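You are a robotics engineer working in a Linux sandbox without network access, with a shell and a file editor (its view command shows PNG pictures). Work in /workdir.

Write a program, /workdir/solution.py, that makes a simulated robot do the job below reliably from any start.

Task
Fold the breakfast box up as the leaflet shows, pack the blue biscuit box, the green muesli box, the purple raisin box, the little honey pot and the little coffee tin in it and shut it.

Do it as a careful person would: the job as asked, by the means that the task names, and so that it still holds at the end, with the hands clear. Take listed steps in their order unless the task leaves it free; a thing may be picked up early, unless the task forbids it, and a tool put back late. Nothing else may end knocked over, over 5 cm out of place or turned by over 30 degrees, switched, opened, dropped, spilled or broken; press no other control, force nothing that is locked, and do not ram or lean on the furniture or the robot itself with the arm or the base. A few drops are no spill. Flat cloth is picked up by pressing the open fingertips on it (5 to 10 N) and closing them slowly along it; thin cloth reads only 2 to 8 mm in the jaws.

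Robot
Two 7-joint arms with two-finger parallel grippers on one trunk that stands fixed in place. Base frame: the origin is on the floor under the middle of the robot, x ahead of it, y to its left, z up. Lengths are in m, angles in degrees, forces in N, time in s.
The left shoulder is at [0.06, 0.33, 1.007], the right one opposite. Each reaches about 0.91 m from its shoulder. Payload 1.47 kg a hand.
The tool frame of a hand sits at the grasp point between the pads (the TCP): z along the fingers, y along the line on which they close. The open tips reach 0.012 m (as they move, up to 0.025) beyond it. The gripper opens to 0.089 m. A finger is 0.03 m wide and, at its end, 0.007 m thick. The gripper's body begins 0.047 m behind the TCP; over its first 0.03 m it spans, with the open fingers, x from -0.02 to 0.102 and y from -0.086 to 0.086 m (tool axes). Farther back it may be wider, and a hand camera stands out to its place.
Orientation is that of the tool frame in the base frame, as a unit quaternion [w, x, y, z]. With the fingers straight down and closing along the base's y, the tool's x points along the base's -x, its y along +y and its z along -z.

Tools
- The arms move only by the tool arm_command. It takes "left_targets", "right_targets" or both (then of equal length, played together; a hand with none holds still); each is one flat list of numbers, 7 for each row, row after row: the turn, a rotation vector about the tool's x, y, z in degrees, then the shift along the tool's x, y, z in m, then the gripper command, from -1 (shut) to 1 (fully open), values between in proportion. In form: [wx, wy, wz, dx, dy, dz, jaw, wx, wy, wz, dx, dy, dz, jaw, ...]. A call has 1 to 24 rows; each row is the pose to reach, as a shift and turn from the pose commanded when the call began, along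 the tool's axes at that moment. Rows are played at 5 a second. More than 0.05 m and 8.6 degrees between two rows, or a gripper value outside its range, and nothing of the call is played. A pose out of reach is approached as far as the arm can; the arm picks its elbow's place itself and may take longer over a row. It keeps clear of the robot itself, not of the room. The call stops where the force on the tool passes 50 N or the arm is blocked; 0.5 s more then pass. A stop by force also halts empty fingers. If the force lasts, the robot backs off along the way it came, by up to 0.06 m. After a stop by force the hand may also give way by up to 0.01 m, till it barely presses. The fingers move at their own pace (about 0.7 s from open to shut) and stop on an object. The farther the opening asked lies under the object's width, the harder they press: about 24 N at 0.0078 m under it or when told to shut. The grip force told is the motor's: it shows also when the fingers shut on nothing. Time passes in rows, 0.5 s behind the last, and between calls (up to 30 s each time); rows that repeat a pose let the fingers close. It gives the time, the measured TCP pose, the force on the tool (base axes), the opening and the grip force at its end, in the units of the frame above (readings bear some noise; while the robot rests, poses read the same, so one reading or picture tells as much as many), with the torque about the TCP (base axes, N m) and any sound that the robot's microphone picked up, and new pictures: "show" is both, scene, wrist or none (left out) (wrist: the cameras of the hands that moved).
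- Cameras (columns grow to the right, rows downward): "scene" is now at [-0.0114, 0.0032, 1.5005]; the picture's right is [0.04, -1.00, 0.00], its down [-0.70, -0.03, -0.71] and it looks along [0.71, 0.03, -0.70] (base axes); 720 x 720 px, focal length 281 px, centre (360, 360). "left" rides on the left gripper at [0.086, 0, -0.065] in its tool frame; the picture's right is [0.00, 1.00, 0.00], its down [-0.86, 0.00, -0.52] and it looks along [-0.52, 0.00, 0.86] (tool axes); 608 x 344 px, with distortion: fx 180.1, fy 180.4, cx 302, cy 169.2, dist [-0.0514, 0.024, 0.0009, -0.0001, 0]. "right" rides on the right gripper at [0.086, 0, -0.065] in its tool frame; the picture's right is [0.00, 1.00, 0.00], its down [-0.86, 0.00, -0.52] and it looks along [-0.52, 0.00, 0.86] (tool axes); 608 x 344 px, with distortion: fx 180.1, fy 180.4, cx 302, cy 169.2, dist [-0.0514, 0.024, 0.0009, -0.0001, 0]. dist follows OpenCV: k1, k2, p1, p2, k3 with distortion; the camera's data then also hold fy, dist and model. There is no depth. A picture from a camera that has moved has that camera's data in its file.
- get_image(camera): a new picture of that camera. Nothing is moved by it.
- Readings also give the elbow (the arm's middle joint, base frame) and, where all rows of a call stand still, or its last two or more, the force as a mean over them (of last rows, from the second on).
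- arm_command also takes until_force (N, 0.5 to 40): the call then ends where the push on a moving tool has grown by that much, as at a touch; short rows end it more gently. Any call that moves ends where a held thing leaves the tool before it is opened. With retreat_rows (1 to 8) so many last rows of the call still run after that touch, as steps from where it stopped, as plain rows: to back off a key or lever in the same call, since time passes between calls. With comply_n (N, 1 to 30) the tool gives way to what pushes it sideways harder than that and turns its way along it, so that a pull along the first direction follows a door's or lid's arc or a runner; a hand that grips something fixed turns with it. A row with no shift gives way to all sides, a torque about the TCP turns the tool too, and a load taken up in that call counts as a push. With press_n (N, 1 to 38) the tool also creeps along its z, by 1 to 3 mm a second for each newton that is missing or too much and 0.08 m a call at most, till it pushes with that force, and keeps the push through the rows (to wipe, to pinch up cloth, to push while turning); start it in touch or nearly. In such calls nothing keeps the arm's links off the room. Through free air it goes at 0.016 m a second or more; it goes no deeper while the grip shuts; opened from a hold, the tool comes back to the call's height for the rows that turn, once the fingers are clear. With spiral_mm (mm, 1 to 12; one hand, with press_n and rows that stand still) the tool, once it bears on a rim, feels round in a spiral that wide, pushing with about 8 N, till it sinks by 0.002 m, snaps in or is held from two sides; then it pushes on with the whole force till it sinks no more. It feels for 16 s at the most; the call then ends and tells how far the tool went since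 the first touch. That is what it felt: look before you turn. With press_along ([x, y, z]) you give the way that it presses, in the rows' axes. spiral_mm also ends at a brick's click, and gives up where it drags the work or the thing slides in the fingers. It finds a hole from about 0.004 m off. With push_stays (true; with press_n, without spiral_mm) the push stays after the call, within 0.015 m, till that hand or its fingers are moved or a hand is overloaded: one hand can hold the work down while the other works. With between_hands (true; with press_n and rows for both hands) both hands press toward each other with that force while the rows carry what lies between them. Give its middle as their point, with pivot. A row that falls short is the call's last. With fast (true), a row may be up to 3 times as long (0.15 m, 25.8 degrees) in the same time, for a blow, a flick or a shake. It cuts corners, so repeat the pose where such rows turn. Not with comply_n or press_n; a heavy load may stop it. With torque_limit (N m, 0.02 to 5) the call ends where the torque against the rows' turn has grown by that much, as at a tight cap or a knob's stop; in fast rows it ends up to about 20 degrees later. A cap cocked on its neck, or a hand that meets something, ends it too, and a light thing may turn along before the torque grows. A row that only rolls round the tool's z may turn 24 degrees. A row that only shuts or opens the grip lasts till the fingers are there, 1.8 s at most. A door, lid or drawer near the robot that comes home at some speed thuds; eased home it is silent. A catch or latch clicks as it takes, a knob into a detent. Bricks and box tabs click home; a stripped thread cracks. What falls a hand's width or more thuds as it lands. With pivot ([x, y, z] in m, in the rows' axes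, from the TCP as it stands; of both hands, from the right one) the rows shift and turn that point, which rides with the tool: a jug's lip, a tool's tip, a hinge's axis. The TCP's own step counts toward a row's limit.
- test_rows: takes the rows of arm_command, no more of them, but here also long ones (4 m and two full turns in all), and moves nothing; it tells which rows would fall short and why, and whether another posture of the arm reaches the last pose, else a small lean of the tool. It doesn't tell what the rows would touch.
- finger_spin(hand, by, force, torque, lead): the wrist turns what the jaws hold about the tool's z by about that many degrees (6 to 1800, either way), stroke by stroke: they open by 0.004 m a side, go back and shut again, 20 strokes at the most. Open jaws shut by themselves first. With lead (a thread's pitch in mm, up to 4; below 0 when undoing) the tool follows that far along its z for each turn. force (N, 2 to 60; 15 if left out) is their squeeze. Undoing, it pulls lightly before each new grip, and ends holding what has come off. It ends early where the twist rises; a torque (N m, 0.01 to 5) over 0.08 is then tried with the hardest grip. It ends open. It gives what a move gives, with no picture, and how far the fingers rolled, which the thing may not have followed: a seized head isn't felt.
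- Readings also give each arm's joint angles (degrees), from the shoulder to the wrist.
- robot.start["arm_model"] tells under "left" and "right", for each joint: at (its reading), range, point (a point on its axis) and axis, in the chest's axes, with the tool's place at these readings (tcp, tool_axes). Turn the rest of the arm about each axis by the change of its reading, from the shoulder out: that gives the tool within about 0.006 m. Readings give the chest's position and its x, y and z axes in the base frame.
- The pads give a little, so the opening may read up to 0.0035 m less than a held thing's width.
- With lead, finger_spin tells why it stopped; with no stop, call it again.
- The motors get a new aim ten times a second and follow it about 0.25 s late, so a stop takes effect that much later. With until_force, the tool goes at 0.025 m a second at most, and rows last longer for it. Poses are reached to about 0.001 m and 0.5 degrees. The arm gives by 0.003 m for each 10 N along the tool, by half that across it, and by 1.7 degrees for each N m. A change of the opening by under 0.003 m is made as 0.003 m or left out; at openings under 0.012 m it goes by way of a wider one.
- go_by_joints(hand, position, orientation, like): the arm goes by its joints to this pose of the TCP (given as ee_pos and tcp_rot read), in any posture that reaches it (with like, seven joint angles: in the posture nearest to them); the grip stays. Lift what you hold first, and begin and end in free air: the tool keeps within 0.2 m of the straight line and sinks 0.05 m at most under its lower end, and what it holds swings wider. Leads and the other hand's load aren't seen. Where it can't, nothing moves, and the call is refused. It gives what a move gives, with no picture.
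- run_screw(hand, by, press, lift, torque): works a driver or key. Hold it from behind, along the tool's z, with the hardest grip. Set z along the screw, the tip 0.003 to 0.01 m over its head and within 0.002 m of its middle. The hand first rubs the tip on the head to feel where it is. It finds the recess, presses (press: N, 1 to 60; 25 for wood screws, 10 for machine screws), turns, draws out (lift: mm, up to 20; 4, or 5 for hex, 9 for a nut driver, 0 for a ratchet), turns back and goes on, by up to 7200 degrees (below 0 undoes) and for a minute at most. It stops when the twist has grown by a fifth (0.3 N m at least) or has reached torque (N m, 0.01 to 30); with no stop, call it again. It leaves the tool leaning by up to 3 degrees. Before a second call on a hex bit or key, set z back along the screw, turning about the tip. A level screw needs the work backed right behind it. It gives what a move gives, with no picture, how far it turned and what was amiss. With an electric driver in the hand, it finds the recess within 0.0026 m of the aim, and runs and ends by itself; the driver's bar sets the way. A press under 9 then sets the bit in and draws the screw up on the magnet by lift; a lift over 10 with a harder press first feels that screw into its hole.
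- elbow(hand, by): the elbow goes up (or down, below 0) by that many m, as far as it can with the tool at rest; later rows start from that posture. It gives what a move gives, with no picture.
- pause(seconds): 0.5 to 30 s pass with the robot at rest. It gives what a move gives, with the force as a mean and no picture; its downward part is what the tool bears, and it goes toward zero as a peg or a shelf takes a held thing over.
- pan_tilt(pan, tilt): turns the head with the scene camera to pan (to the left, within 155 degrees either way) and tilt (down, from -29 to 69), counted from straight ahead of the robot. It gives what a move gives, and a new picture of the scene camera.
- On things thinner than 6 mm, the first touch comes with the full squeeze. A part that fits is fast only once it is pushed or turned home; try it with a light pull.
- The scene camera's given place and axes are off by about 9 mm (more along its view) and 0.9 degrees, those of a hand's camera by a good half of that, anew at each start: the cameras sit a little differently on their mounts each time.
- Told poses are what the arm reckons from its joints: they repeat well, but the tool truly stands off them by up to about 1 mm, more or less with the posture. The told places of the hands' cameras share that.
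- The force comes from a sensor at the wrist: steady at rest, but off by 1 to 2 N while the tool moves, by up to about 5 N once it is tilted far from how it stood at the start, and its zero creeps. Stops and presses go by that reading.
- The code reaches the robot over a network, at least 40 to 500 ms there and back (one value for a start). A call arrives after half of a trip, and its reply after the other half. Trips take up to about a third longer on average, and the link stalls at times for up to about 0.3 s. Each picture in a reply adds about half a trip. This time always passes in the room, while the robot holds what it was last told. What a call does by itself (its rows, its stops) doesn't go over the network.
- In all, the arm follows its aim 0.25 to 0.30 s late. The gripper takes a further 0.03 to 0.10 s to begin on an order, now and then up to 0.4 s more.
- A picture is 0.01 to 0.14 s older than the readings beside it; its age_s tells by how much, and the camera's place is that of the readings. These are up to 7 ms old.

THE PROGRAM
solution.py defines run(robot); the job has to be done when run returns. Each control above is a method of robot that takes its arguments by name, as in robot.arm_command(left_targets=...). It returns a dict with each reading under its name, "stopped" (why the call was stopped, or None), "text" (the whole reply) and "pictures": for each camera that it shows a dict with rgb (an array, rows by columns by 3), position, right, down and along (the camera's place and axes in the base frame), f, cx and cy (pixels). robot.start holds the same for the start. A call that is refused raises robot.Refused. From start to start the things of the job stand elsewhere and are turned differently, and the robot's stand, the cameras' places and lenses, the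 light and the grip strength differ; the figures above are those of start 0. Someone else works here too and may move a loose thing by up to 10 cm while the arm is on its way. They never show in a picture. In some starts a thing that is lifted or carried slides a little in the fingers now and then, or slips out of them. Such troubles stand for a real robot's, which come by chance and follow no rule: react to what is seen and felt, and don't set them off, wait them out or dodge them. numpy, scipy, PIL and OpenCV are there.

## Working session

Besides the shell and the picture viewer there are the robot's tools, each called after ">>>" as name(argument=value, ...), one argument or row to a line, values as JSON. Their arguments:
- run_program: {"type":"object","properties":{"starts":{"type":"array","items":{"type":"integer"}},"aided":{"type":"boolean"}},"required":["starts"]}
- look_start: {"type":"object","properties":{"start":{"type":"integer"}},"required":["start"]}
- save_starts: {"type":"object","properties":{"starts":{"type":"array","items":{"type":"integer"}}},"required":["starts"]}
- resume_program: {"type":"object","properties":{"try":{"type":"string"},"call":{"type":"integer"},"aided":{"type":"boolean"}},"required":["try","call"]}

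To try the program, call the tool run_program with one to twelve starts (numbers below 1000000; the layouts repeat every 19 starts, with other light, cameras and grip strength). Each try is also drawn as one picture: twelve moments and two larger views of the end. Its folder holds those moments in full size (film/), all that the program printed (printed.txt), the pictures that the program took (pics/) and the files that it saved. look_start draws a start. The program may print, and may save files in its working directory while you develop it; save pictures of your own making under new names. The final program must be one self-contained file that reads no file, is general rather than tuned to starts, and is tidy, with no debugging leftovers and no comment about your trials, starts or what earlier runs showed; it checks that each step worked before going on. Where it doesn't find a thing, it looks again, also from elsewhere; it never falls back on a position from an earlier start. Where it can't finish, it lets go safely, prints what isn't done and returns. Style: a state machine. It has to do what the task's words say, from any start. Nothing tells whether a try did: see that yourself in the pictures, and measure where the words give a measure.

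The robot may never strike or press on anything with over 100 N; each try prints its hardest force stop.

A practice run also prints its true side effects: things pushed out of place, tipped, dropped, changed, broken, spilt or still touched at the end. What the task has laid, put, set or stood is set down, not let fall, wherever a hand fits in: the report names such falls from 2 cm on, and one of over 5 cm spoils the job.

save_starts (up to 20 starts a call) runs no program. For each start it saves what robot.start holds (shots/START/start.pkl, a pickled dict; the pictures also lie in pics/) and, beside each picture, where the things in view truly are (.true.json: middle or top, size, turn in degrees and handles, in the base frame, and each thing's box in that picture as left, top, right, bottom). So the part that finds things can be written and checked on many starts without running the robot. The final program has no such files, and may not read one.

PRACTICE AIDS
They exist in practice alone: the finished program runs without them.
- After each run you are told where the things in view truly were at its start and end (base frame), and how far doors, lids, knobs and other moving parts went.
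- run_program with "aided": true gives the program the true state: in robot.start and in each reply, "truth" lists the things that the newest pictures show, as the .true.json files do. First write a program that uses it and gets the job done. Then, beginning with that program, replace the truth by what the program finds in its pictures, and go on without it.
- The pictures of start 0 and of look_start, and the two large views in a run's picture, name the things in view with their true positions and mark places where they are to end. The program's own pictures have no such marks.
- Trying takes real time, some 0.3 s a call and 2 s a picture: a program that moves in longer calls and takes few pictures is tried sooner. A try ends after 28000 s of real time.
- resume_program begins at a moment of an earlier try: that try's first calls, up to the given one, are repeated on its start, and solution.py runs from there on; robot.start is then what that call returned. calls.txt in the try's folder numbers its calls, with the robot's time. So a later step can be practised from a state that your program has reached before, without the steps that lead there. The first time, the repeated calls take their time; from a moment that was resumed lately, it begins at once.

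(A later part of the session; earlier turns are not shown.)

```bash
cd /workdir && cat src/c_plans.py
```

```text
# ---------------------------------------------------------------- plans
#
# A plan is a list of moves. It is only geometry, so it can be weighed before anything moves.

CARRY_HEIGHT = 0.028

Move = namedtuple('Move', 'kind paths step wait grip force', defaults=(0.04, 0.0, None, None))


def travel(hand, pose):
    """Through free air, over everything on the table."""
    return Move('travel', {hand: [pose]})


def feel(hand, pose):
    """Slowly, where nothing should be in the way."""
    return Move('feel', {hand: [pose]})


def stroke(hand, poses, step=0.04, wait=0.0, grip=None):
    """Along the poses; then `wait` seconds pass, and the fingers must hold something `grip` thick."""
    return Move('stroke', {hand: list(poses)}, step, wait, grip)


    return Move('together', {'left': left, 'right': right}, 0.01)


def bear(hand, poses, force, step=0.003):
    """Along the poses, pressing down with this force."""
    return Move('bear', {hand: list(poses)}, step, force=force)


def press(hand, box, spot, axes, force):
    """The moves that hold the card down with the shut fingertips, and those that let it go."""
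    z = CARD + FINGER_HALF_WIDTH * abs(axes[2, 0]) + FINGER_END * abs(axes[2, 1])
    touch, near, above = (box.pose([*spot, z + rise], axes) for rise in (0.0, 0.005, 0.07))
    return ([travel(hand, above), feel(hand, near), bear(hand, [touch], force)],
            [stroke(hand, [near], 0.004), stroke(hand, [above])])


Wall = namedtuple('Wall', 'spot along thickness')
FRONT_WALL = Wall((0.0, -0.063), 0, 0.0096)


def side_wall(sign, y=0.0):
    return Wall((sign * HALF_LENGTH, y), 90, CARD)


def pinch(hand, box, wall, camera, z):
    """The moves that take a standing wall between the fingers; they end with the fingertips at height z."""
    axes = attitude(wall.along + 90 - 90 * camera)
    lean = 0.004 * np.sign(wall.spot[0])
    x, y = wall.spot
    return [travel(hand, box.pose([x + lean, y, 0.075], axes, 0.04)),
            feel(hand, box.pose([x + lean, y, z + 0.003], axes, 0.04)),
            stroke(hand, [box.pose([x, y, z + 0.001], axes, 0.02)] * 2 + [box.pose([x, y, z], axes)] * 4,
                   grip=wall.thickness)]


def let_go(hand, pose):
    """Opens the fingers from a pinch at `pose` and lifts them over the walls."""
    opened = pose._replace(width=0.034)
    return [stroke(hand, [opened] * 3 + [shifted(opened, 0.07 * UP)], 0.03)]


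def steering_plan(hand, box, wall, camera, frames, z):
    """Slides and turns the box through the frames by one of its walls."""
    take = pinch(hand, box, wall, camera, z)
    axes = box.axes.T @ take[-1].paths[hand][-1].axes
    path = [frame.pose([*wall.spot, z + 0.002], axes) for frame in frames] + [frames[-1].pose([*wall.spot, z], axes)]
    return take + [stroke(hand, path, 0.012, grip=wall.thickness)] + let_go(hand, path[-1])


def dragging_plan(hand, box, spot, camera, shift):
    """Slides the flat blank along under the spread fingertips."""
    axes = attitude(camera)
    touch, near, above = (box.pose([*spot, CARD + rise], axes, OPEN) for rise in (0.0, 0.005, 0.07))
    return [travel(hand, above), feel(hand, near), bear(hand, [touch, shifted(touch, shift)], 9, 0.002),
            stroke(hand, [shifted(near, shift)], 0.004), stroke(hand, [shifted(above, shift)])]


class Lifter:
    """The two spread fingertips at a panel's free edge. Places are (outward from the crease, height)."""

    def __init__(self, hand, box, crease, outward, length, width, camera=1):
        self.hand, self.box, self.length, self.width, self.camera = hand, box, length, width, camera
        self.crease, self.outward = np.array([*crease, 0.0]), heading(outward)

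    def pose(self, first, second=None):
        aside = np.cross(UP, self.outward) * (self.width + 0.007) / 2
        one, other = (self.crease + self.outward * out + UP * z + aside * sign
                      for sign, (out, z) in ((1, first), (-1, second or first)))
        y = unit(one - other)
        x = unit(np.cross(y, UP))
        axes = np.column_stack([x * self.camera, -y * self.camera, -np.cross(x, y)])
        return self.box.pose((one + other) / 2 + FINGER_HALF_WIDTH * x, axes, self.width)

    def stroke(self, places, step, wait=0.0):
        return stroke(self.hand, [self.pose(place) for place in places], step, wait)

    def catch(self, bite):
        """One fingertip presses on the edge and rubs it up; the other one then gets under it."""
        end = self.length
        above, near, down = (self.pose((end + 0.006, z), (end + 0.014, z + 0.0005)) for z in (0.07, 0.006, 0.0))
        steps = [((end - bite, 0.0), (end, 0.0005)), ((end - bite, 0.006), (end, 0.0005)),
                 ((end, 0.006), (end - bite, 0.0005)), ((end, 0.003), (end - bite, 0.003))]
        return [travel(self.hand, above), feel(self.hand, near),
                bear(self.hand, [down] + [self.pose(*step) for step in steps], 2.2)]

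    def at_edge(self, angle, bite):
        bite = np.interp(angle, [20, 45], [bite, 0.002])
        under = np.interp(angle, [10, 60, 90], [0.005, 0.006, 0.012])
        return (self.length - bite) * cosd(angle), (self.length - 0.3 * bite) * sind(angle) - under

    def lift(self, start, goal, bite):
        """Raises the panel by its edge from the angle `start` to `goal`."""
        lowest = np.degrees(0.009 / self.length)
        if start < lowest + 4:
            moves = self.catch(bite)
        else:
            out, z = self.at_edge(max(lowest, min(start, goal) - 12), bite)
            moves = [travel(self.hand, self.pose((out + bite + 0.012, z + 0.07))),
                     feel(self.hand, self.pose((out + bite + 0.012, z)))]
        angles = np.linspace(max(lowest, min(start, goal) - 12), goal, 20)
        return moves + [self.stroke([self.at_edge(angle, bite) for angle in angles], 0.012)]

    def on_face(self, angles):
        radius = self.length - 0.012
        return [(radius * cosd(angle) + CARD / 2 * sind(angle), radius * sind(angle) + CARD / 2 * (1 - cosd(angle)))
                for angle in angles]

    def fold(self, start, goal, bite):
        """Raises the panel and bends it on to `goal`, where it is held so that the crease sets."""
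        moves = self.lift(start, 90, bite)
        if goal > 95:
            moves.append(self.stroke(self.on_face(np.linspace(95, goal, 10)), 0.01, wait=8))
        return moves + [self.stroke(self.on_face(np.linspace(goal, 90, 5)) + [(0.03, 0.04), (0.035, 0.08)], 0.02)]


def side_plan(box, angles, sign, worker, camera, holding):
    """Folds a side up while the other hand holds the base down with the attitude `holding`."""
    hold, release = press(OTHER[worker], box, (-sign * 0.03, 0.0), holding, 17)
    lifter = Lifter(worker, box, (sign * HALF_LENGTH, 0.0), 90 - 90 * sign, 0.0505, OPEN, camera)
    return hold + lifter.fold(angles[SIDE_NAME[sign] + ' side'], 140, 0.007) + release


def ear_plan(box, end, ears):
    """Sweeps ears in at the front (end -1) or the back (1); `ears` gives each side's angle and how far to bend it."""
    worker = 'left' if end > 0 else 'right'
    axes = attitude(90 * end)

    def behind(sign, angle, z=0.016):
        gap = CARD / 2 + FINGER_HALF_WIDTH * abs(sind(angle)) + 0.013 * abs(cosd(angle))
        return box.pose([sign * (HALF_LENGTH - 0.04 * sind(angle) + gap * cosd(angle)),
                         end * (EAR_HINGE + 0.04 * cosd(angle) + gap * sind(angle)), z], axes)

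    moves, release = press(OTHER[worker], box, (0.0, -end * 0.105), attitude(-90 * end, 15, -90 * end), 17)
    for sign, (start, goal) in ears.items():
        start = min(start, 90) - 32
        moves += [travel(worker, behind(sign, start, 0.075)), feel(worker, behind(sign, start)),
                  stroke(worker, [behind(sign, angle) for angle in np.linspace(start, goal, 20)], 0.012, wait=5),
                  stroke(worker, [behind(sign, angle) for angle in np.linspace(goal, 70, 6)]
                         + [behind(sign, 70, 0.075)])]
    return moves + release


def front_plan(box, angles):
    """Raises the front wall, rolls the inner wall over the ears and presses its tabs home."""
    wall = side_wall(-1, 0.028)
    moves = pinch('left', box, wall, 1, 0.006)
    pinched = moves[-1].paths['left'][-1]
    moves.append(stroke('left', [pressing('left', box.pose([*wall.spot, CARD], attitude(90)), 10)], 0.004))

    lifter = Lifter('right', box, (0.0, -HALF_DEPTH), -90, 0.1045, 0.045)
    moves += lifter.lift(angles['front wall'], 80, 0.007)
    moves += [lifter.stroke([(0.01, 0.09), (0.0, 0.09), (-0.01, 0.088), (-0.02, 0.082), (-0.03, 0.074),
                             (-0.038, 0.064), (-0.04, 0.056), (-0.04, 0.048)], 0.004, wait=3),
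              lifter.stroke([(-0.034, 0.08), (0.0, 0.11), (0.05, 0.12)], 0.006)]

    def astride(inner, z, width):
        """The fingers on both sides of the wall, the inner one's face at y = `inner`."""
        return box.pose([0.02, inner - width / 2, z], attitude(0), width)

    moves += [travel('right', astride(-0.13, 0.12, 0.04)),
              stroke('right', [astride(-0.125, 0.08, 0.04), astride(-0.045, 0.08, 0.04)], 0.01),
              stroke('right', [astride(-0.033, 0.065, 0.04)]
                     + [astride(inner, z, inner + 0.069) for inner, z in (
                         (-0.030, 0.054), (-0.030, 0.046), (-0.031, 0.038), (-0.034, 0.030), (-0.039, 0.024),
                         (-0.043, 0.02), (-0.042, 0.014), (-0.042, 0.007))], 0.003),
              stroke('right', [astride(inner, 0.007, width) for inner, width in (
                  (-0.045, 0.02), (-0.050, 0.012), (-0.055, 0.006), (-0.06, 0.0), (-0.063, 0.0)) for _ in range(4)],
                  wait=6),
              stroke('right', [astride(-0.063, 0.014, 0.0)] * 4, 0.002, wait=3, grip=FRONT_WALL.thickness),
              stroke('right', [astride(-0.048, 0.014, 0.03)] * 3 + [astride(-0.048, 0.08, 0.03)], 0.03)]
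    return moves + locking_plan(box) + [stroke('left', [pinched], 0.004)] + let_go('left', pinched)


def locking_plan(box, x=0.03):
    """Presses on the front wall's top, so that the inner wall's tabs go into their slots."""
    above, near, pressed = (box.pose([x, -0.0605, z], attitude(0)) for z in (0.085, 0.058, 0.038))
    return [travel('right', above), stroke('right', [near], 0.01), stroke('right', [pressed], 0.002, wait=1),
            stroke('right', [near], 0.005), stroke('right', [above])]


BACK_CREASE = np.array([0.0, HALF_DEPTH, CARD / 2])
LID_CREASE = np.array([0.0, HALF_DEPTH, 0.0513])
LID_DEPTH = 0.123


def on_panel(crease, radius, angle, off=0.0):
    """A point `off` outside a panel that rises from a crease along x at this angle to the table."""
    return crease + [0.0, radius * cosd(angle) + off * sind(angle), radius * sind(angle) - off * cosd(angle)]


def back_plan(box):
    """Tips the box by its front wall to get the left hand under the lid, which then raises the back wall.

    The fingers bear on the lid close to the wall and only slide away from it, so the lid's own crease stays straight.
    """
    moves = pinch('right', box, FRONT_WALL, 1, 0.012)
    pinched = moves[-1].paths['right'][-1]
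    foot = box.world([0.0, -0.068, 0.0])
    tips = [turn(angle * box.axes[:, 0]) for angle in np.linspace(0, 37, 9)]
    tipped = [Pose(foot + tip @ (pinched.tcp - foot), tip @ pinched.axes, 0.0) for tip in tips]
    axes = attitude(0, 88, 90)
    aside = box.pose([0.0, 0.31, 0.095], axes)

    def under(angles):
        return [box.pose(on_panel(BACK_CREASE, 0.115, angle, 0.004), axes) for angle in angles]

    return moves + [travel('left', aside), stroke('right', tipped, grip=FRONT_WALL.thickness),
                    feel('left', *under([60])), stroke('right', tipped[::-1], 0.005),
                    stroke('left', under(np.linspace(60, 97, 7)), 0.015, wait=5),
                    stroke('left', under(np.linspace(97, 55, 7)) + [aside], 0.02), *let_go('right', pinched)]


def flap_crease(angles):
    return on_panel(on_panel(BACK_CREASE, 0.05, angles['back wall']), LID_DEPTH, angles['back wall'] + angles['lid'])


def over_flap(box, angles, fold, radius, width=0.0, x=0.0):
    """The left hand astride the flap, folded by `fold`, with its fingertips `radius` from the flap's crease."""
    slope = angles['back wall'] + angles['lid'] + fold
    return box.pose(on_panel(flap_crease(angles), radius, slope) + [x, 0, 0], attitude(0, 90 - slope, 90), width)


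def flap_pinch(at, radius):
    """The moves that close the left hand's fingers at `at(radius)`, coming from beyond the flap's edge."""
    return [travel('left', at(0.067, 0.07)), feel('left', at(radius, 0.07)),
            stroke('left', [at(radius, 0.04), at(radius, 0.02)] + [at(radius)] * 4, grip=CARD)]


def flap_release(at, radius):
    return [stroke('left', [at(radius, 0.04)] * 3 + [at(0.067, 0.04)], 0.02)]


SHUT_FINGERS = np.array([(x * FINGER_HALF_WIDTH, y * (FINGER_END + 0.12 * back), -back) for x, y, back in product(
    np.linspace(-1, 1, 9), (-1, 1), np.arange(0, 0.05, 0.001))])


def wing_plan(box, angles, sign, goal):
    """The left hand holds the raised lid, and the shut fingers of the right one sweep a wing round from behind.

    They leave the wing before it is upright again, as its edge would jam against them.
    """
    name = SIDE_NAME[sign] + ' wing'

    def behind(angle):
        panel_axes, shift = fold_up({**angles, name: angle})[name]
        axes = attitude(-90, np.interp(angle, [30, 100], [9, 25]), -90)
        spot = np.array([sign * np.interp(angle, [40, 90], [0.122, 0.1255]),
                         np.interp(angle, [0, 50], [0.224, 0.206]), 0.0])
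        points = spot + SHUT_FINGERS @ axes.T @ panel_axes
        spot[2] = -CARD / 2 - points[PANELS[name].covers(points), 2].max()
        return box.pose(panel_axes @ spot + shift, axes)

    holding = partial(over_flap, box, angles, 0, x=-0.02)
    start = max(0, min(angles[name], 90) - 30)
    beside = shifted(behind(start), -0.012 * holding(0).axes[:, 2])
    return (flap_pinch(holding, -0.02)
            + [travel('right', drawn_back(beside, 0.09)), feel('right', beside),
               stroke('right', map(behind, np.linspace(start, goal, 22)), 0.012, wait=8),
               stroke('right', [*map(behind, np.linspace(goal, 125, 5)), drawn_back(behind(125), 0.02)], 0.004),
               stroke('right', [drawn_back(behind(125), 0.09)])]
            + flap_release(holding, -0.02))


def flap_plan(box, angles):
    """The left hand takes the flap and turns it about its crease."""
    folds = [*np.linspace(angles['flap'], 90, 13), *np.linspace(90, 45, 7)]
    path = [over_flap(box, angles, fold, 0.013) for fold in folds]
    return (flap_pinch(partial(over_flap, box, angles, folds[0]), 0.013)
            + [stroke('left', path[:13], wait=2, grip=CARD), stroke('left', path[13:])]
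            + flap_release(partial(over_flap, box, angles, folds[-1]), 0.013))


HORN_WIDTH = 0.036
HORN_INSIDE = -0.029


def shutting_plan(box, angles):
    """The left hand brings the lid over; the right one holds the box and then steers the flap in."""
    def pusher(gap, back_wall=None):
        """The open left hand, with one finger on the lid, open by `gap` degrees, and one behind the back wall.

        With `back_wall` the wall has only come up to that angle yet.
        """
        lean = np.interp(gap, [0, 35, 60], [15, 45, 55])
        off = CARD / 2 + 0.003 * abs(sind(lean - gap))
        radius = ((OPEN + 0.003) * cosd(lean) + off * sind(gap) - 0.0019) / cosd(gap) if gap < 38 else 0.078
        finger = on_panel(LID_CREASE, radius, 180 - gap, off)
        if back_wall is not None:
            slope = back_wall + 90 - gap
            finger = on_panel(on_panel(BACK_CREASE, 0.05, back_wall), np.interp(slope, [60, 90], [0.102, 0.078]),
                              slope, 0.003)
        width = min(OPEN, (finger[2] - 0.025) / sind(lean))
        return box.pose(finger - (width / 2 + 0.003) * np.array([0, -cosd(lean), sind(lean)]),
                        attitude(0, lean, 90), width)

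    def horn(y, z):
        """The right hand, low and a little open, with its upper fingertip at (y, z).

        The lower fingertip comes to rest against the front wall, which keeps the upper one well inside it.
        """
        return box.pose([0, y, z] - (HORN_WIDTH / 2 + FINGER_END) * np.array([0, cosd(62), sind(62)]),
                        attitude(0, 62, -90), HORN_WIDTH)

    def on_flap(gap, fold):
        return horn(*on_panel(on_panel(LID_CREASE, LID_DEPTH, 180 - gap), 0.033, 180 - gap + fold, CARD / 2)[1:])

    def on_wall(*places):
        return [box.pose([0, y, z], attitude(0, 55, -90), 0.008) for y, z in places]

    def folding(gap):
        return [stroke('right', [horn(-0.1, 0.15), on_flap(gap, 25)]),
                stroke('right', [on_flap(gap, fold) for fold in np.linspace(25, 92, 8)], 0.01)]

    if angles['back wall'] + angles['lid'] > 145:
        moves = [travel('left', shifted(pusher(27), 0.03 * (box.axes[:, 1] + UP))), stroke('left', [pusher(27)], 0.005),
                 travel('right', horn(-0.12, 0.15)), *folding(27)]
    else:
        start, wide, lowering = angles['back wall'] - 10, max(40, 90 - angles['lid']), np.linspace(40, 27, 10)
        moves = [travel('right', *on_wall((-0.075, 0.075))), stroke('right', on_wall((-0.068, 0.0525)), 0.01),
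                 stroke('right', on_wall((-0.065, 0.049), (-0.065, 0.040)), 0.003),
                 travel('left', shifted(pusher(wide, start), 0.06 * box.axes[:, 1])),
                 stroke('left', [pusher(wide, angle) for angle in np.linspace(start, 90, 10)], 0.02),
                 stroke('left', [pusher(gap) for gap in np.linspace(wide, 40, 14)], 0.01),
                 stroke('right', on_wall((-0.07, 0.054), (-0.1, 0.075)), 0.005), *folding(40),
                 together([pusher(gap) for gap in lowering], [on_flap(gap, 92) for gap in lowering])]
    tucking = np.linspace(27, 15, 13)
    return moves + [stroke('right', [horn(-0.055, 0.073), horn(HORN_INSIDE, 0.073)], 0.003),
                    together([pusher(gap) for gap in tucking],
                             [horn(HORN_INSIDE, np.interp(gap, [18, 27], [0.064, 0.073])) for gap in tucking]),
                    stroke('right', [horn(-0.06, 0.064)], 0.004), stroke('right', [horn(-0.1, 0.08)], 0.02),
                    stroke('left', [pusher(gap) for gap in np.linspace(15, 0, 10)], 0.005, wait=8),
                    stroke('left', [shifted(pusher(0), rise * UP) for rise in (0.005, 0.02, 0.08)], 0.01)]


def grip_width(thing, axes):
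    return thing.length if abs(axes[0, 1]) > 0.7 else thing.width


def gripping(thing, place, axes, play=-0.005):
    """The pose that grips a thing with the attitude `axes` in its frame, with `play` at each finger."""
    width = grip_width(thing, axes)
    pose = place.pose([0.0, 0.0, 0.008 + 0.006 * np.hypot(*axes[:2, 2])], axes, width)
    return pose._replace(width=min(width + 2 * play, OPEN))


def taking_plan(hand, thing, place, axes):
    """Its first pose shows the thing to the hand's camera."""
    around = gripping(thing, place, axes, 0.0095)
    return [travel(hand, drawn_back(around, 0.09)), feel(hand, around),
            stroke(hand, [gripping(thing, place, axes)] * 4, grip=grip_width(thing, axes))]


def carrying_plan(hand, thing, place, axes, way, goal):
    """Takes a thing, carries it low over the table and through the frames `way`, and sets it down at `goal`."""
    stops = [gripping(thing, frame, axes) for frame in (place.moved(dz=CARRY_HEIGHT), *way)]
    path = [pose for start, end in zip(stops, stops[1:]) for pose in (*swing_through(hand, start, end), end)]
    return taking_plan(hand, thing, place, axes) + [
        stroke(hand, stops[:1] * 2 + path, 0.025, grip=grip_width(thing, axes)),
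        Move('set down', {hand: [gripping(thing, goal, axes, 0.003)]})]


def looking_pose(box, spot, camera, height):
    """A pose from which the hand's camera looks down on a spot in the box frame."""
    return box.pose([*spot, height] - 0.045 * heading(camera), attitude(camera, 12, camera + 180), OPEN)


def hand_balls(hand, pose):
    """The hand and forearm as balls: x, y, z and radius."""
    finger, knuckle, tip = pose.width / 2 + 0.006, 0.02 + 0.42 * pose.width, tip_length(pose.width)
    balls = np.array([ball for side in (-1, 1) for ball in (
        (0, side * finger, tip - 0.014, 0.015), (0, side * finger, tip - 0.035, 0.015),
        (0, side * knuckle, -0.06, 0.026), (0.075, side * 0.02, -0.075, 0.03))]
        + [(0, 0, z, 0.048) for z in (-0.1, -0.15, -0.2, -0.265)])
    balls[:, :3] = pose.tcp + balls[:, :3] @ pose.axes.T
    wrist = balls[-1, :3]
    toward_elbow = unit(unit(shoulder(hand) - wrist) + 0.4 * UP)
    return np.vstack([balls, *[(*(wrist + toward_elbow * length), 0.05) for length in (0.08, 0.16, 0.24)]])


def gap_between(balls, others):
    return (cdist(balls[:, :3], others[:, :3]) - balls[:, 3:] - others[:, 3]).min()


def box_balls(box, angles):
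    """The edges of all panels as small balls."""
    rims = box.world(np.vstack([PANELS[name].rim @ axes.T + shift for name, (axes, shift) in fold_up(angles).items()]))
    return np.column_stack([rims, np.full(len(rims), CARD / 2)])


def thing_balls(thing, place):
    """The thing as a row of balls as wide as it is."""
    half = (thing.length - thing.width) / 2
    radius = thing.width * (0.5 if thing.round else 0.62)
    return np.array([(*place.world([x, 0, thing.height / 2]), radius) for x in (-half, 0, half)])
```

```bash
cd /workdir && cat src/e_states.py; cat src/b_vision.py | head -230
```

```text
# ---------------------------------------------------------------- the states
#
# Each state looks first and does one thing; it names the next state only once it sees its own work done.

def survey(job):
    """Finds the table and the blank, feels the table's height and sees how the cameras sit on their mounts."""
    for camera in job.cameras.values():
        camera.mount = np.zeros(6)
    for hand in SIDEWAYS:
        job.arms.take_posture(hand)
    job.arms.note(job.robot.pan_tilt(pan=0, tilt=HEAD_TILT))
    job.table = Table(job.picture('scene'), USUAL_TABLE_HEIGHT)
    views = [job.find_box()]
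    job.table = Table(views[0], job.feel_table())
    job.box = Frame(*job.box.origin[:2], job.table.height, job.box.yaw)
    for hand in SIDEWAYS:
        job.go_home(but=hand)
        away = bearing(job.box.origin - shoulder(hand)) - job.box.yaw
        views += filter(None, (job.view_of_box(hand, away + side, height)
                               for side, height in ((-90, 0.21), (0, 0.13), (90, 0.21))))
    box, _ = fit_box(views[1:], job.box, FLAT, (0.035, 0.02))
    views.append(next(job.head_views()))
    job.box, share = fit_box(views, box, FLAT, (0.03, 0.02, 0.012, 0.005, 0.003), list(job.cameras.values()))
    if share < 0.5:
        raise Trouble('the pictures of the blank do not agree')
    job.table = Table(views[-1], job.table.height)
    return sides


def sides(job):
    job.look()
    flat = [sign for sign, side in SIDE_NAME.items() if job.angles[side + ' side'] <= SIDE_UP]
    if not flat:
        return ears

    def plans(box, sign):
        for worker, camera in product(SIDEWAYS, (1, -1)):
            holder = OTHER[worker]
            stroke_plan = side_plan(box, job.angles, sign, worker, camera, attitude(0))[3:-2]
            if job.room(stroke_plan, 0) < 0:
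                continue
            working = np.vstack([hand_balls(worker, pose) for move in stroke_plan
                                 for pose in key_poses(move.paths[worker])])
            holdings = []
            for lean, toward, side in product((12, 24), range(0, 360, 30), (0, 90, -90)):
                holding = attitude(toward + side, lean, toward)
                pose = box.pose([-sign * 0.03, 0, CARD], holding)
                holdings.append((min(gap_between(hand_balls(holder, pose), working),
                                     job.room([travel(holder, pose)])), holding))
            room, holding = max(holdings, key=lambda option: option[0])
            if room > 0:
                yield side_plan(box, job.angles, sign, worker, camera, holding)

    sign = next((sign for sign in flat if best_plan(plans(job.box, sign), job.room)), flat[0])
    name = SIDE_NAME[sign] + ' side'
    yaws = [job.box.yaw] + ([0, -30, -60, -90, 30, 60, 90] if len(flat) == 1 else [])
    job.work(name, lambda box: plans(box, sign), {name: 81}, yaws)
    return sides


def ears(job):
    job.look()
    for end, word, least, bend in ((-1, 'front', 72, 153), (1, 'back', 78, 162)):
        names = {sign: f'{side} {word} ear' for sign, side in SIDE_NAME.items()}
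        short = {sign: (job.angles[name], bend + 3 * job.tries[word + ' ears'])
                 for sign, name in names.items() if job.angles[name] < least}
        if short:
            job.work(word + ' ears', lambda box: [ear_plan(box, end, short)],
                     {names[sign]: 86 for sign in short})
            return ears
    return front_wall


FRONT_LOCKED = dict.fromkeys(('right side', 'left side', 'front wall', 'wall top', 'inner wall',
                              'right front ear', 'left front ear'), 90.0)


def front_wall(job):
    job.look()
    if job.angles['front wall'] > 80 and job.angles['wall top'] + job.angles['inner wall'] > 140:
        if job.arms.clicks or job.tries['lock'] >= 2:
            job.locked = True
            job.angles.update(FRONT_LOCKED)
            return back_wall
        job.work('lock', lambda box: [locking_plan(box, -0.03 if job.tries['lock'] else 0.03)], FRONT_LOCKED)
        return front_wall
    job.work('front wall', lambda box: [front_plan(box, job.angles)], FRONT_LOCKED)
    return front_wall


def back_wall(job):
    job.look()
    if job.angles['back wall'] > 33:
        return lid_edges
    job.work('back wall', lambda box: [back_plan(box)], {'back wall': 44})
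    return back_wall


def lid_edges(job):
    job.look()
    for sign in (-1, 1):
        name = SIDE_NAME[sign] + ' wing'
        if job.angles[name] < 80:
            bend = 160 + (6 * job.tries[name] if job.angles[name] > 60 else 0)
            job.work(name, lambda box: [wing_plan(box, job.angles, sign, bend)], {name: 89}, (0, 20, 40))
            return lid_edges
    if job.angles['flap'] > 22:
        return packing
    job.work('flap', lambda box: [flap_plan(box, job.angles)], {'flap': 45}, (0, 20, 40))
    return lid_edges


def slot_of(thing, box):
    return Frame(*box.world([*thing.slot, CARD]), box.yaw)


def packing_plans(job, thing, place, box):
    """The ways to take a thing to its slot: in over the front wall or a side, or straight if it is in the box."""
    x, y = thing.slot
    for hand, camera, axes in job.grips(thing, place, box, upright=True):
        for swing in (0, 180) if thing in job.packed else (0,):
            def at(x, y, z):
                return Frame(*box.world([x, y, z]), box.yaw - 90 - camera + swing)

            if comfort(hand, [gripping(thing, at(x, y, OVER_WALL), axes)]) < 0:
                continue
            ways = [[at(*entry, CARRY_HEIGHT), at(*entry, OVER_WALL), at(x, y, OVER_WALL)]
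                    for entry in ((x, -0.125), (-0.18, -0.005), (0.18, -0.005))]
            ways.sort(key=lambda way: np.linalg.norm(way[0].origin - place.origin))
            for way in [[at(x, y, CARD + CARRY_HEIGHT)]] if thing in job.packed else ways:
                yield carrying_plan(hand, thing, place, axes, way, at(x, y, CARD))


def room_to_pack(job, things, box):
    """The least margin for packing these things into the box at the frame `box`."""
    least = np.inf
    for thing in things:
        room = partial(job.room_to_carry, thing, box)
        plan = best_plan(packing_plans(job, thing, job.places[thing], box), room)
        if not plan:
            return -1
        least = min(least, room(plan))
    return least


def bring_together(job, loose):
    """Moves the box or a thing, so that a hand can take a thing into the box."""
    awkward = [thing for thing in loose if not any(job.grips(thing, job.places[thing], upright=True))]
    for things in [] if awkward else [loose] + [[thing] for thing in loose]:
        if job.bring_box(partial(room_to_pack, job, things), (-75, -60, -90), job.station().moved(0, 0.06, -70)):
            return
    thing = (awkward or loose)[0]
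    balls = thing_balls(thing, job.places[thing])
    if not (job.park(thing, box_balls(job.box, job.angles)) or job.bring_box(
            lambda box: gap_between(balls, box_balls(box, job.angles)) - 0.08, (0, -75), job.station())):
        raise Trouble(f'there is no way to take the {thing.name} to the box')


def packing(job):
    job.look()
    loose = [thing for thing in THINGS if thing in job.places and thing not in job.packed]
    astray = [thing for thing in THINGS if thing in job.places and thing in job.packed
              and not lies_at(thing, job.places[thing], slot_of(thing, job.box), 0.011) and job.tries[thing.name] < 12]
    for thing in astray + loose:
        if job.move_thing(thing, lambda place: packing_plans(job, thing, place, job.box)):
            return packing
    if len(job.packed) == len(THINGS):
        return shutting
    if not loose:
        raise Trouble('not to be seen: ' + ', '.join(thing.name for thing in THINGS if thing not in job.packed))
    bring_together(job, loose)
    return packing


def shutting(job):
    job.look()
    if job.is_shut():
        job.go_home()
        return None
    if len(job.packed) < len(THINGS):
        return packing
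    job.work('lid', lambda box: [shutting_plan(box, job.angles)], {'back wall': 88, 'lid': 92, 'flap': 88})
    return shutting


STEPS = {'survey': 'finding the blank', 'sides': 'folding the sides up', 'ears': 'folding the ears in',
         'front_wall': 'locking the front wall', 'back_wall': 'raising the back wall',
         'lid_edges': "folding the lid's wings and flap", 'packing': 'packing the things',
         'shutting': 'shutting the lid'}
MOST_TROUBLES = 8


def run(robot):
    job, state = Job(robot), survey
    troubles = Counter()
    while state:
        try:
            state = state(job)
        except (Trouble, robot.Refused) as trouble:
            name = state.__name__
            print(f'Trouble in {STEPS[name]}: {trouble}')
            troubles[name] += 1
            with suppress(Trouble, robot.Refused):
                job.recover()
            if troubles[name] >= MOST_TROUBLES or isinstance(trouble, GiveUp):
                print('Not done: ' + ', '.join(list(STEPS.values())[list(STEPS).index(name):]) + '.')
                return
    print('The box is folded, packed and shut.')
# ---------------------------------------------------------------- the box and the things

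CARD = 0.0026
HALF_LENGTH = 0.1015
HALF_DEPTH = 0.0666
EAR_HINGE = 0.0631
SIDE_NAME = {1: 'right', -1: 'left'}


class Panel:
    """A convex piece of the blank. Its outline (mm, lying flat) begins with its crease."""

    def __init__(self, parent, outline):
        self.parent = parent
        corners = np.column_stack([np.array(outline) / 1000, np.zeros(len(outline))])
        sides = np.roll(corners, -1, axis=0) - corners
        lengths = np.linalg.norm(sides, axis=1)
        self.normals = np.cross(sides / lengths[:, None], UP)
        self.normals *= np.sign(self.normals[0] @ (corners[0] - corners.mean(axis=0)))
        self.offsets = (self.normals * corners).sum(axis=1)
        self.corners = corners
        self.crease_axis = np.cross(UP, self.normals[0])
        counts = np.maximum(1, (lengths / 0.007).astype(int))
        self.side = np.repeat(np.arange(len(corners)), counts)
        shares = np.concatenate([(np.arange(count) + 0.5) / count for count in counts])
        self.rim = corners[self.side] + sides[self.side] * shares[:, None]

    def covers(self, points):
        return (points @ self.normals.T <= self.offsets).all(axis=1)


def cut_blank():
    def across(*half):
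        return [(-half[0][0], half[0][1]), *half, *[(-x, y) for x, y in half[:0:-1]]]

    panels = {
        'base': Panel(None, across((101.5, -66.6), (101.5, 66.6))),
        'front wall': Panel('base', across((101.5, -66.6), (101.5, -116.7))),
        'wall top': Panel('front wall', across((101.5, -116.7), (101.5, -123.6))),
        'inner wall': Panel('wall top', across((99, -123.6), (95.5, -171))),
        'back wall': Panel('base', across((101.5, 66.6), (101.5, 116.5))),
        'lid': Panel('back wall', across((96.5, 116.5), (96.5, 239.5))),
        'flap': Panel('lid', across((92, 239.5), (81, 281))),
    }
    for sign, side in SIDE_NAME.items():
        for name, parent, outline in (
                ('side', 'base', [(101.5, -63.1), (101.5, 63.1), (152, 63.1), (152, -63.1)]),
                ('front ear', side + ' side', [(104, -63.1), (150, -63.1), (150, -107), (139, -123.5), (104, -123.5)]),
                ('back ear', side + ' side', [(104, 63.1), (150, 63.1), (150, 102), (139, 121), (104, 121)]),
                ('wing', 'lid', [(96.5, 234), (96.5, 122.5), (104, 124), (113, 131), (122, 141),
                                 (130, 153), (139, 169), (139, 218)])):
            panels[f'{side} {name}'] = Panel(parent, [(sign * x, y) for x, y in outline])
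    return panels


PANELS = cut_blank()
FLAT = dict.fromkeys(PANELS, 0.0)


def fold_up(angles):
    """For each panel the turn and shift that take it from the flat blank to the box frame."""
    placed = {None: (np.eye(3), UP * CARD / 2)}
    for name, panel in PANELS.items():
        axes, shift = placed[panel.parent]
        fold = turn(panel.crease_axis * angles[name])
        placed[name] = (axes @ fold, shift + axes @ (panel.corners[0] - fold @ panel.corners[0]))
    del placed[None]
    return placed


def panel_corners(angles):
    return [PANELS[name].corners @ axes.T + shift for name, (axes, shift) in fold_up(angles).items()]


def first_hit(placed, eye, points):
    """The share of the way from the eye to each point at which the first panel is met."""
    first = np.full(len(points), np.inf)
    for name, (axes, shift) in placed.items():
        start, rays = (eye - shift) @ axes, (points - eye) @ axes
        share = -start[2] / np.where(np.abs(rays[:, 2]) < 1e-9, 1e-9, rays[:, 2])
        inside = PANELS[name].covers(start + rays * share[:, None]) & (share > 0)
        first = np.where(inside, np.minimum(first, share), first)
    return first


Rim = namedtuple('Rim', 'points outward')


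def visible_rim(placed, eye):
    """The points on the panels' edges that the eye sees; where it sees the cut, they lie in its middle."""
    points, outward = [], []
    for panel, (axes, shift) in zip(PANELS.values(), placed.values()):
        rim, normals = panel.rim @ axes.T + shift, panel.normals[panel.side] @ axes.T
        across = np.cross(np.cross(axes[:, 2], normals), rim - eye)
        across /= np.linalg.norm(across, axis=1, keepdims=True)
        cut_hidden = ((eye - rim) * normals).sum(axis=1, keepdims=True) < 0
        points.append(rim + cut_hidden * axes[:, 2] * CARD / 2 * np.sign((eye - shift) @ axes[:, 2]))
        outward.append(across * np.sign((across * normals).sum(axis=1, keepdims=True)))
    rim = Rim(np.vstack(points), np.vstack(outward))
    seen = first_hit(placed, eye, rim.points) > 1 - 0.005 / np.linalg.norm(rim.points - eye, axis=1)
    return Rim(*(part[seen] for part in rim))


Thing = namedtuple('Thing', 'name colour length width height round slot')

THINGS = (
    Thing('blue biscuit box', 'blue', 0.070, 0.040, 0.020, False, (-0.043, 0.026)),
    Thing('green muesli box', 'green', 0.060, 0.040, 0.020, False, (0.047, 0.026)),
    Thing('purple raisin box', 'purple', 0.050, 0.035, 0.018, False, (0.0, -0.024)),
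    Thing('little honey pot', 'gold', 0.036, 0.036, 0.020, True, (0.062, -0.024)),
    Thing('little coffee tin', 'red', 0.038, 0.038, 0.020, True, (-0.062, -0.024)),
)
LABEL_RADIUS = 0.015


# ---------------------------------------------------------------- seeing

def sample(image, pixels):
    pixels = pixels.astype(np.float32)
    return cv2.remap(image, pixels[..., 0], pixels[..., 1], cv2.INTER_LINEAR)


def disc(radius):
    return cv2.getStructuringElement(cv2.MORPH_ELLIPSE, (2 * int(round(radius)) + 1,) * 2)


class Grid:
    """Square cells on a level plane; rows run along x and columns along y."""

    def __init__(self, low, high, cell):
        self.low, self.cell = np.array(low[:2], float), cell
        self.shape = tuple(np.round((np.array(high[:2]) - self.low) / cell).astype(int) + 1)

    def points(self, z):
        cells = np.moveaxis(np.indices(self.shape), 0, -1)
        return np.concatenate([self.low + cells * self.cell, np.full((*self.shape, 1), z)], axis=-1)

    def index(self, points):
        return (np.asarray(points)[..., :2] - self.low) / self.cell

    def look_up(self, image, points):
        cells = np.clip(np.round(self.index(points)).astype(int), 0, np.array(self.shape) - 1)
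        return image[cells[..., 0], cells[..., 1]]

    def paint(self, polygons):
        image = np.zeros(self.shape, np.uint8)
        for polygon in polygons:
            cv2.fillConvexPoly(image, np.round(self.index(polygon)[:, ::-1] * 16).astype(np.int32), 1, shift=4)
        return image


class Camera:
    """What is learnt of a camera: its colour cast, and how it sits off its told place (a turn and a shift)."""

    def __init__(self, name):
        self.name = name
        self.on_hand = name in SIDEWAYS
        self.mount = np.zeros(6)
        self.mount_doubt = np.repeat((0.5, 0.005) if self.on_hand else (0.9, 0.009), 3)
        self.table_colours = []

    def table_colour(self, rgb):
        """The colour of the dark grey table top in this camera's pictures, this one included."""
        coarse = cv2.blur(rgb, (5, 5))[::4, ::4].reshape(-1, 3)
        grey = coarse[np.ptp(coarse, axis=1) <= 0.3 * coarse.mean(axis=1)]
        level = grey.mean(axis=1)
        self.table_colours.append(np.median(grey[level <= np.percentile(level, 50 if self.on_hand else 15)], axis=0))
        colours = np.maximum(self.table_colours, 1)
        levels = colours.mean(axis=1, keepdims=True)
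        return np.median(colours / levels, axis=0) * np.median(levels)


class View:
    """A picture, balanced so that the table is grey. Of a hand's picture only the part above the fingers counts."""

    def __init__(self, camera, picture):
        self.camera = camera
        self.position = np.array(picture['position'], float)
        self.axes = np.column_stack([picture[key] for key in ('right', 'down', 'along')])
        self.focal = np.array([picture['f'], picture.get('fy', picture['f'])])
        self.centre = np.array([picture['cx'], picture['cy']])
        self.distortion = picture.get('dist', (0, 0, 0, 0, 0))
        rgb = picture['rgb'].astype(np.float32)
        if camera.on_hand:
            rgb = rgb[:int(self.centre[1] + 0.19 * self.focal[1])]
        self.size = np.array(rgb.shape[1::-1])
        table = camera.table_colour(rgb)
        self.tone = table.mean()
        self.rgb = (rgb * self.tone / table).astype(np.float32)
        self.warmth = self.rgb[..., 0] - self.rgb[..., 2]
        self.card = 2.0 * is_card(self.rgb) - 1
        dy, dx = np.gradient(np.log(self.rgb[..., 0] + 0.2 * self.tone))
        near_card = cv2.dilate(self.card, disc(2)) > 0
        self.slopes = cv2.GaussianBlur(np.dstack([dx * dx, dx * dy, dy * dy]) * near_card[..., None], (0, 0), 0.8)

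    def eye(self):
        return self.position + self.axes @ self.camera.mount[3:]

    def project(self, points, mount=None):
        mount = self.camera.mount if mount is None else mount
        seen = (points - self.position - self.axes @ mount[3:]) @ self.axes @ turn(mount[:3])
        depth = np.maximum(seen[..., 2], 0.3 * np.linalg.norm(seen, axis=-1))
        x, y = seen[..., 0] / depth, seen[..., 1] / depth
        k1, k2, p1, p2, k3 = self.distortion
        r = x * x + y * y
        gain = 1 + r * (k1 + r * (k2 + r * k3))
        bent = np.stack([x * gain + 2 * p1 * x * y + p2 * (r + 2 * x * x),
                         y * gain + p1 * (r + 2 * y * y) + 2 * p2 * x * y], axis=-1)
        return self.centre + self.focal * bent

    def shows(self, pixels, margin=0):
        return ((pixels > margin) & (pixels < self.size - 1 - margin)).all(axis=-1)

    def from_above(self, grid, z):
        """The picture as a map of the plane at height z, black where it shows nothing."""
        pixels = self.project(grid.points(z))
        return sample(self.rgb, pixels) * self.shows(pixels)[..., None]

    def edge_lines(self, box, rim):
        """For each rim point its pixel, the way across the edge, and the pixels that a metre takes up that way."""
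        pixels = self.project(box.world(rim.points))
        normals = (self.project(box.world(rim.points + 0.001 * rim.outward)) - pixels) / 0.001
        scale = np.linalg.norm(normals, axis=1)
        return pixels, normals / scale[:, None], scale


def is_card(rgb):
    red, green, blue = np.moveaxis(cv2.blur(rgb, (3, 3)), -1, 0)
    return (red - blue > 0.13 * (red + blue) + 2) & (green > 0.55 * red) & (green > blue) & (green < red)
```

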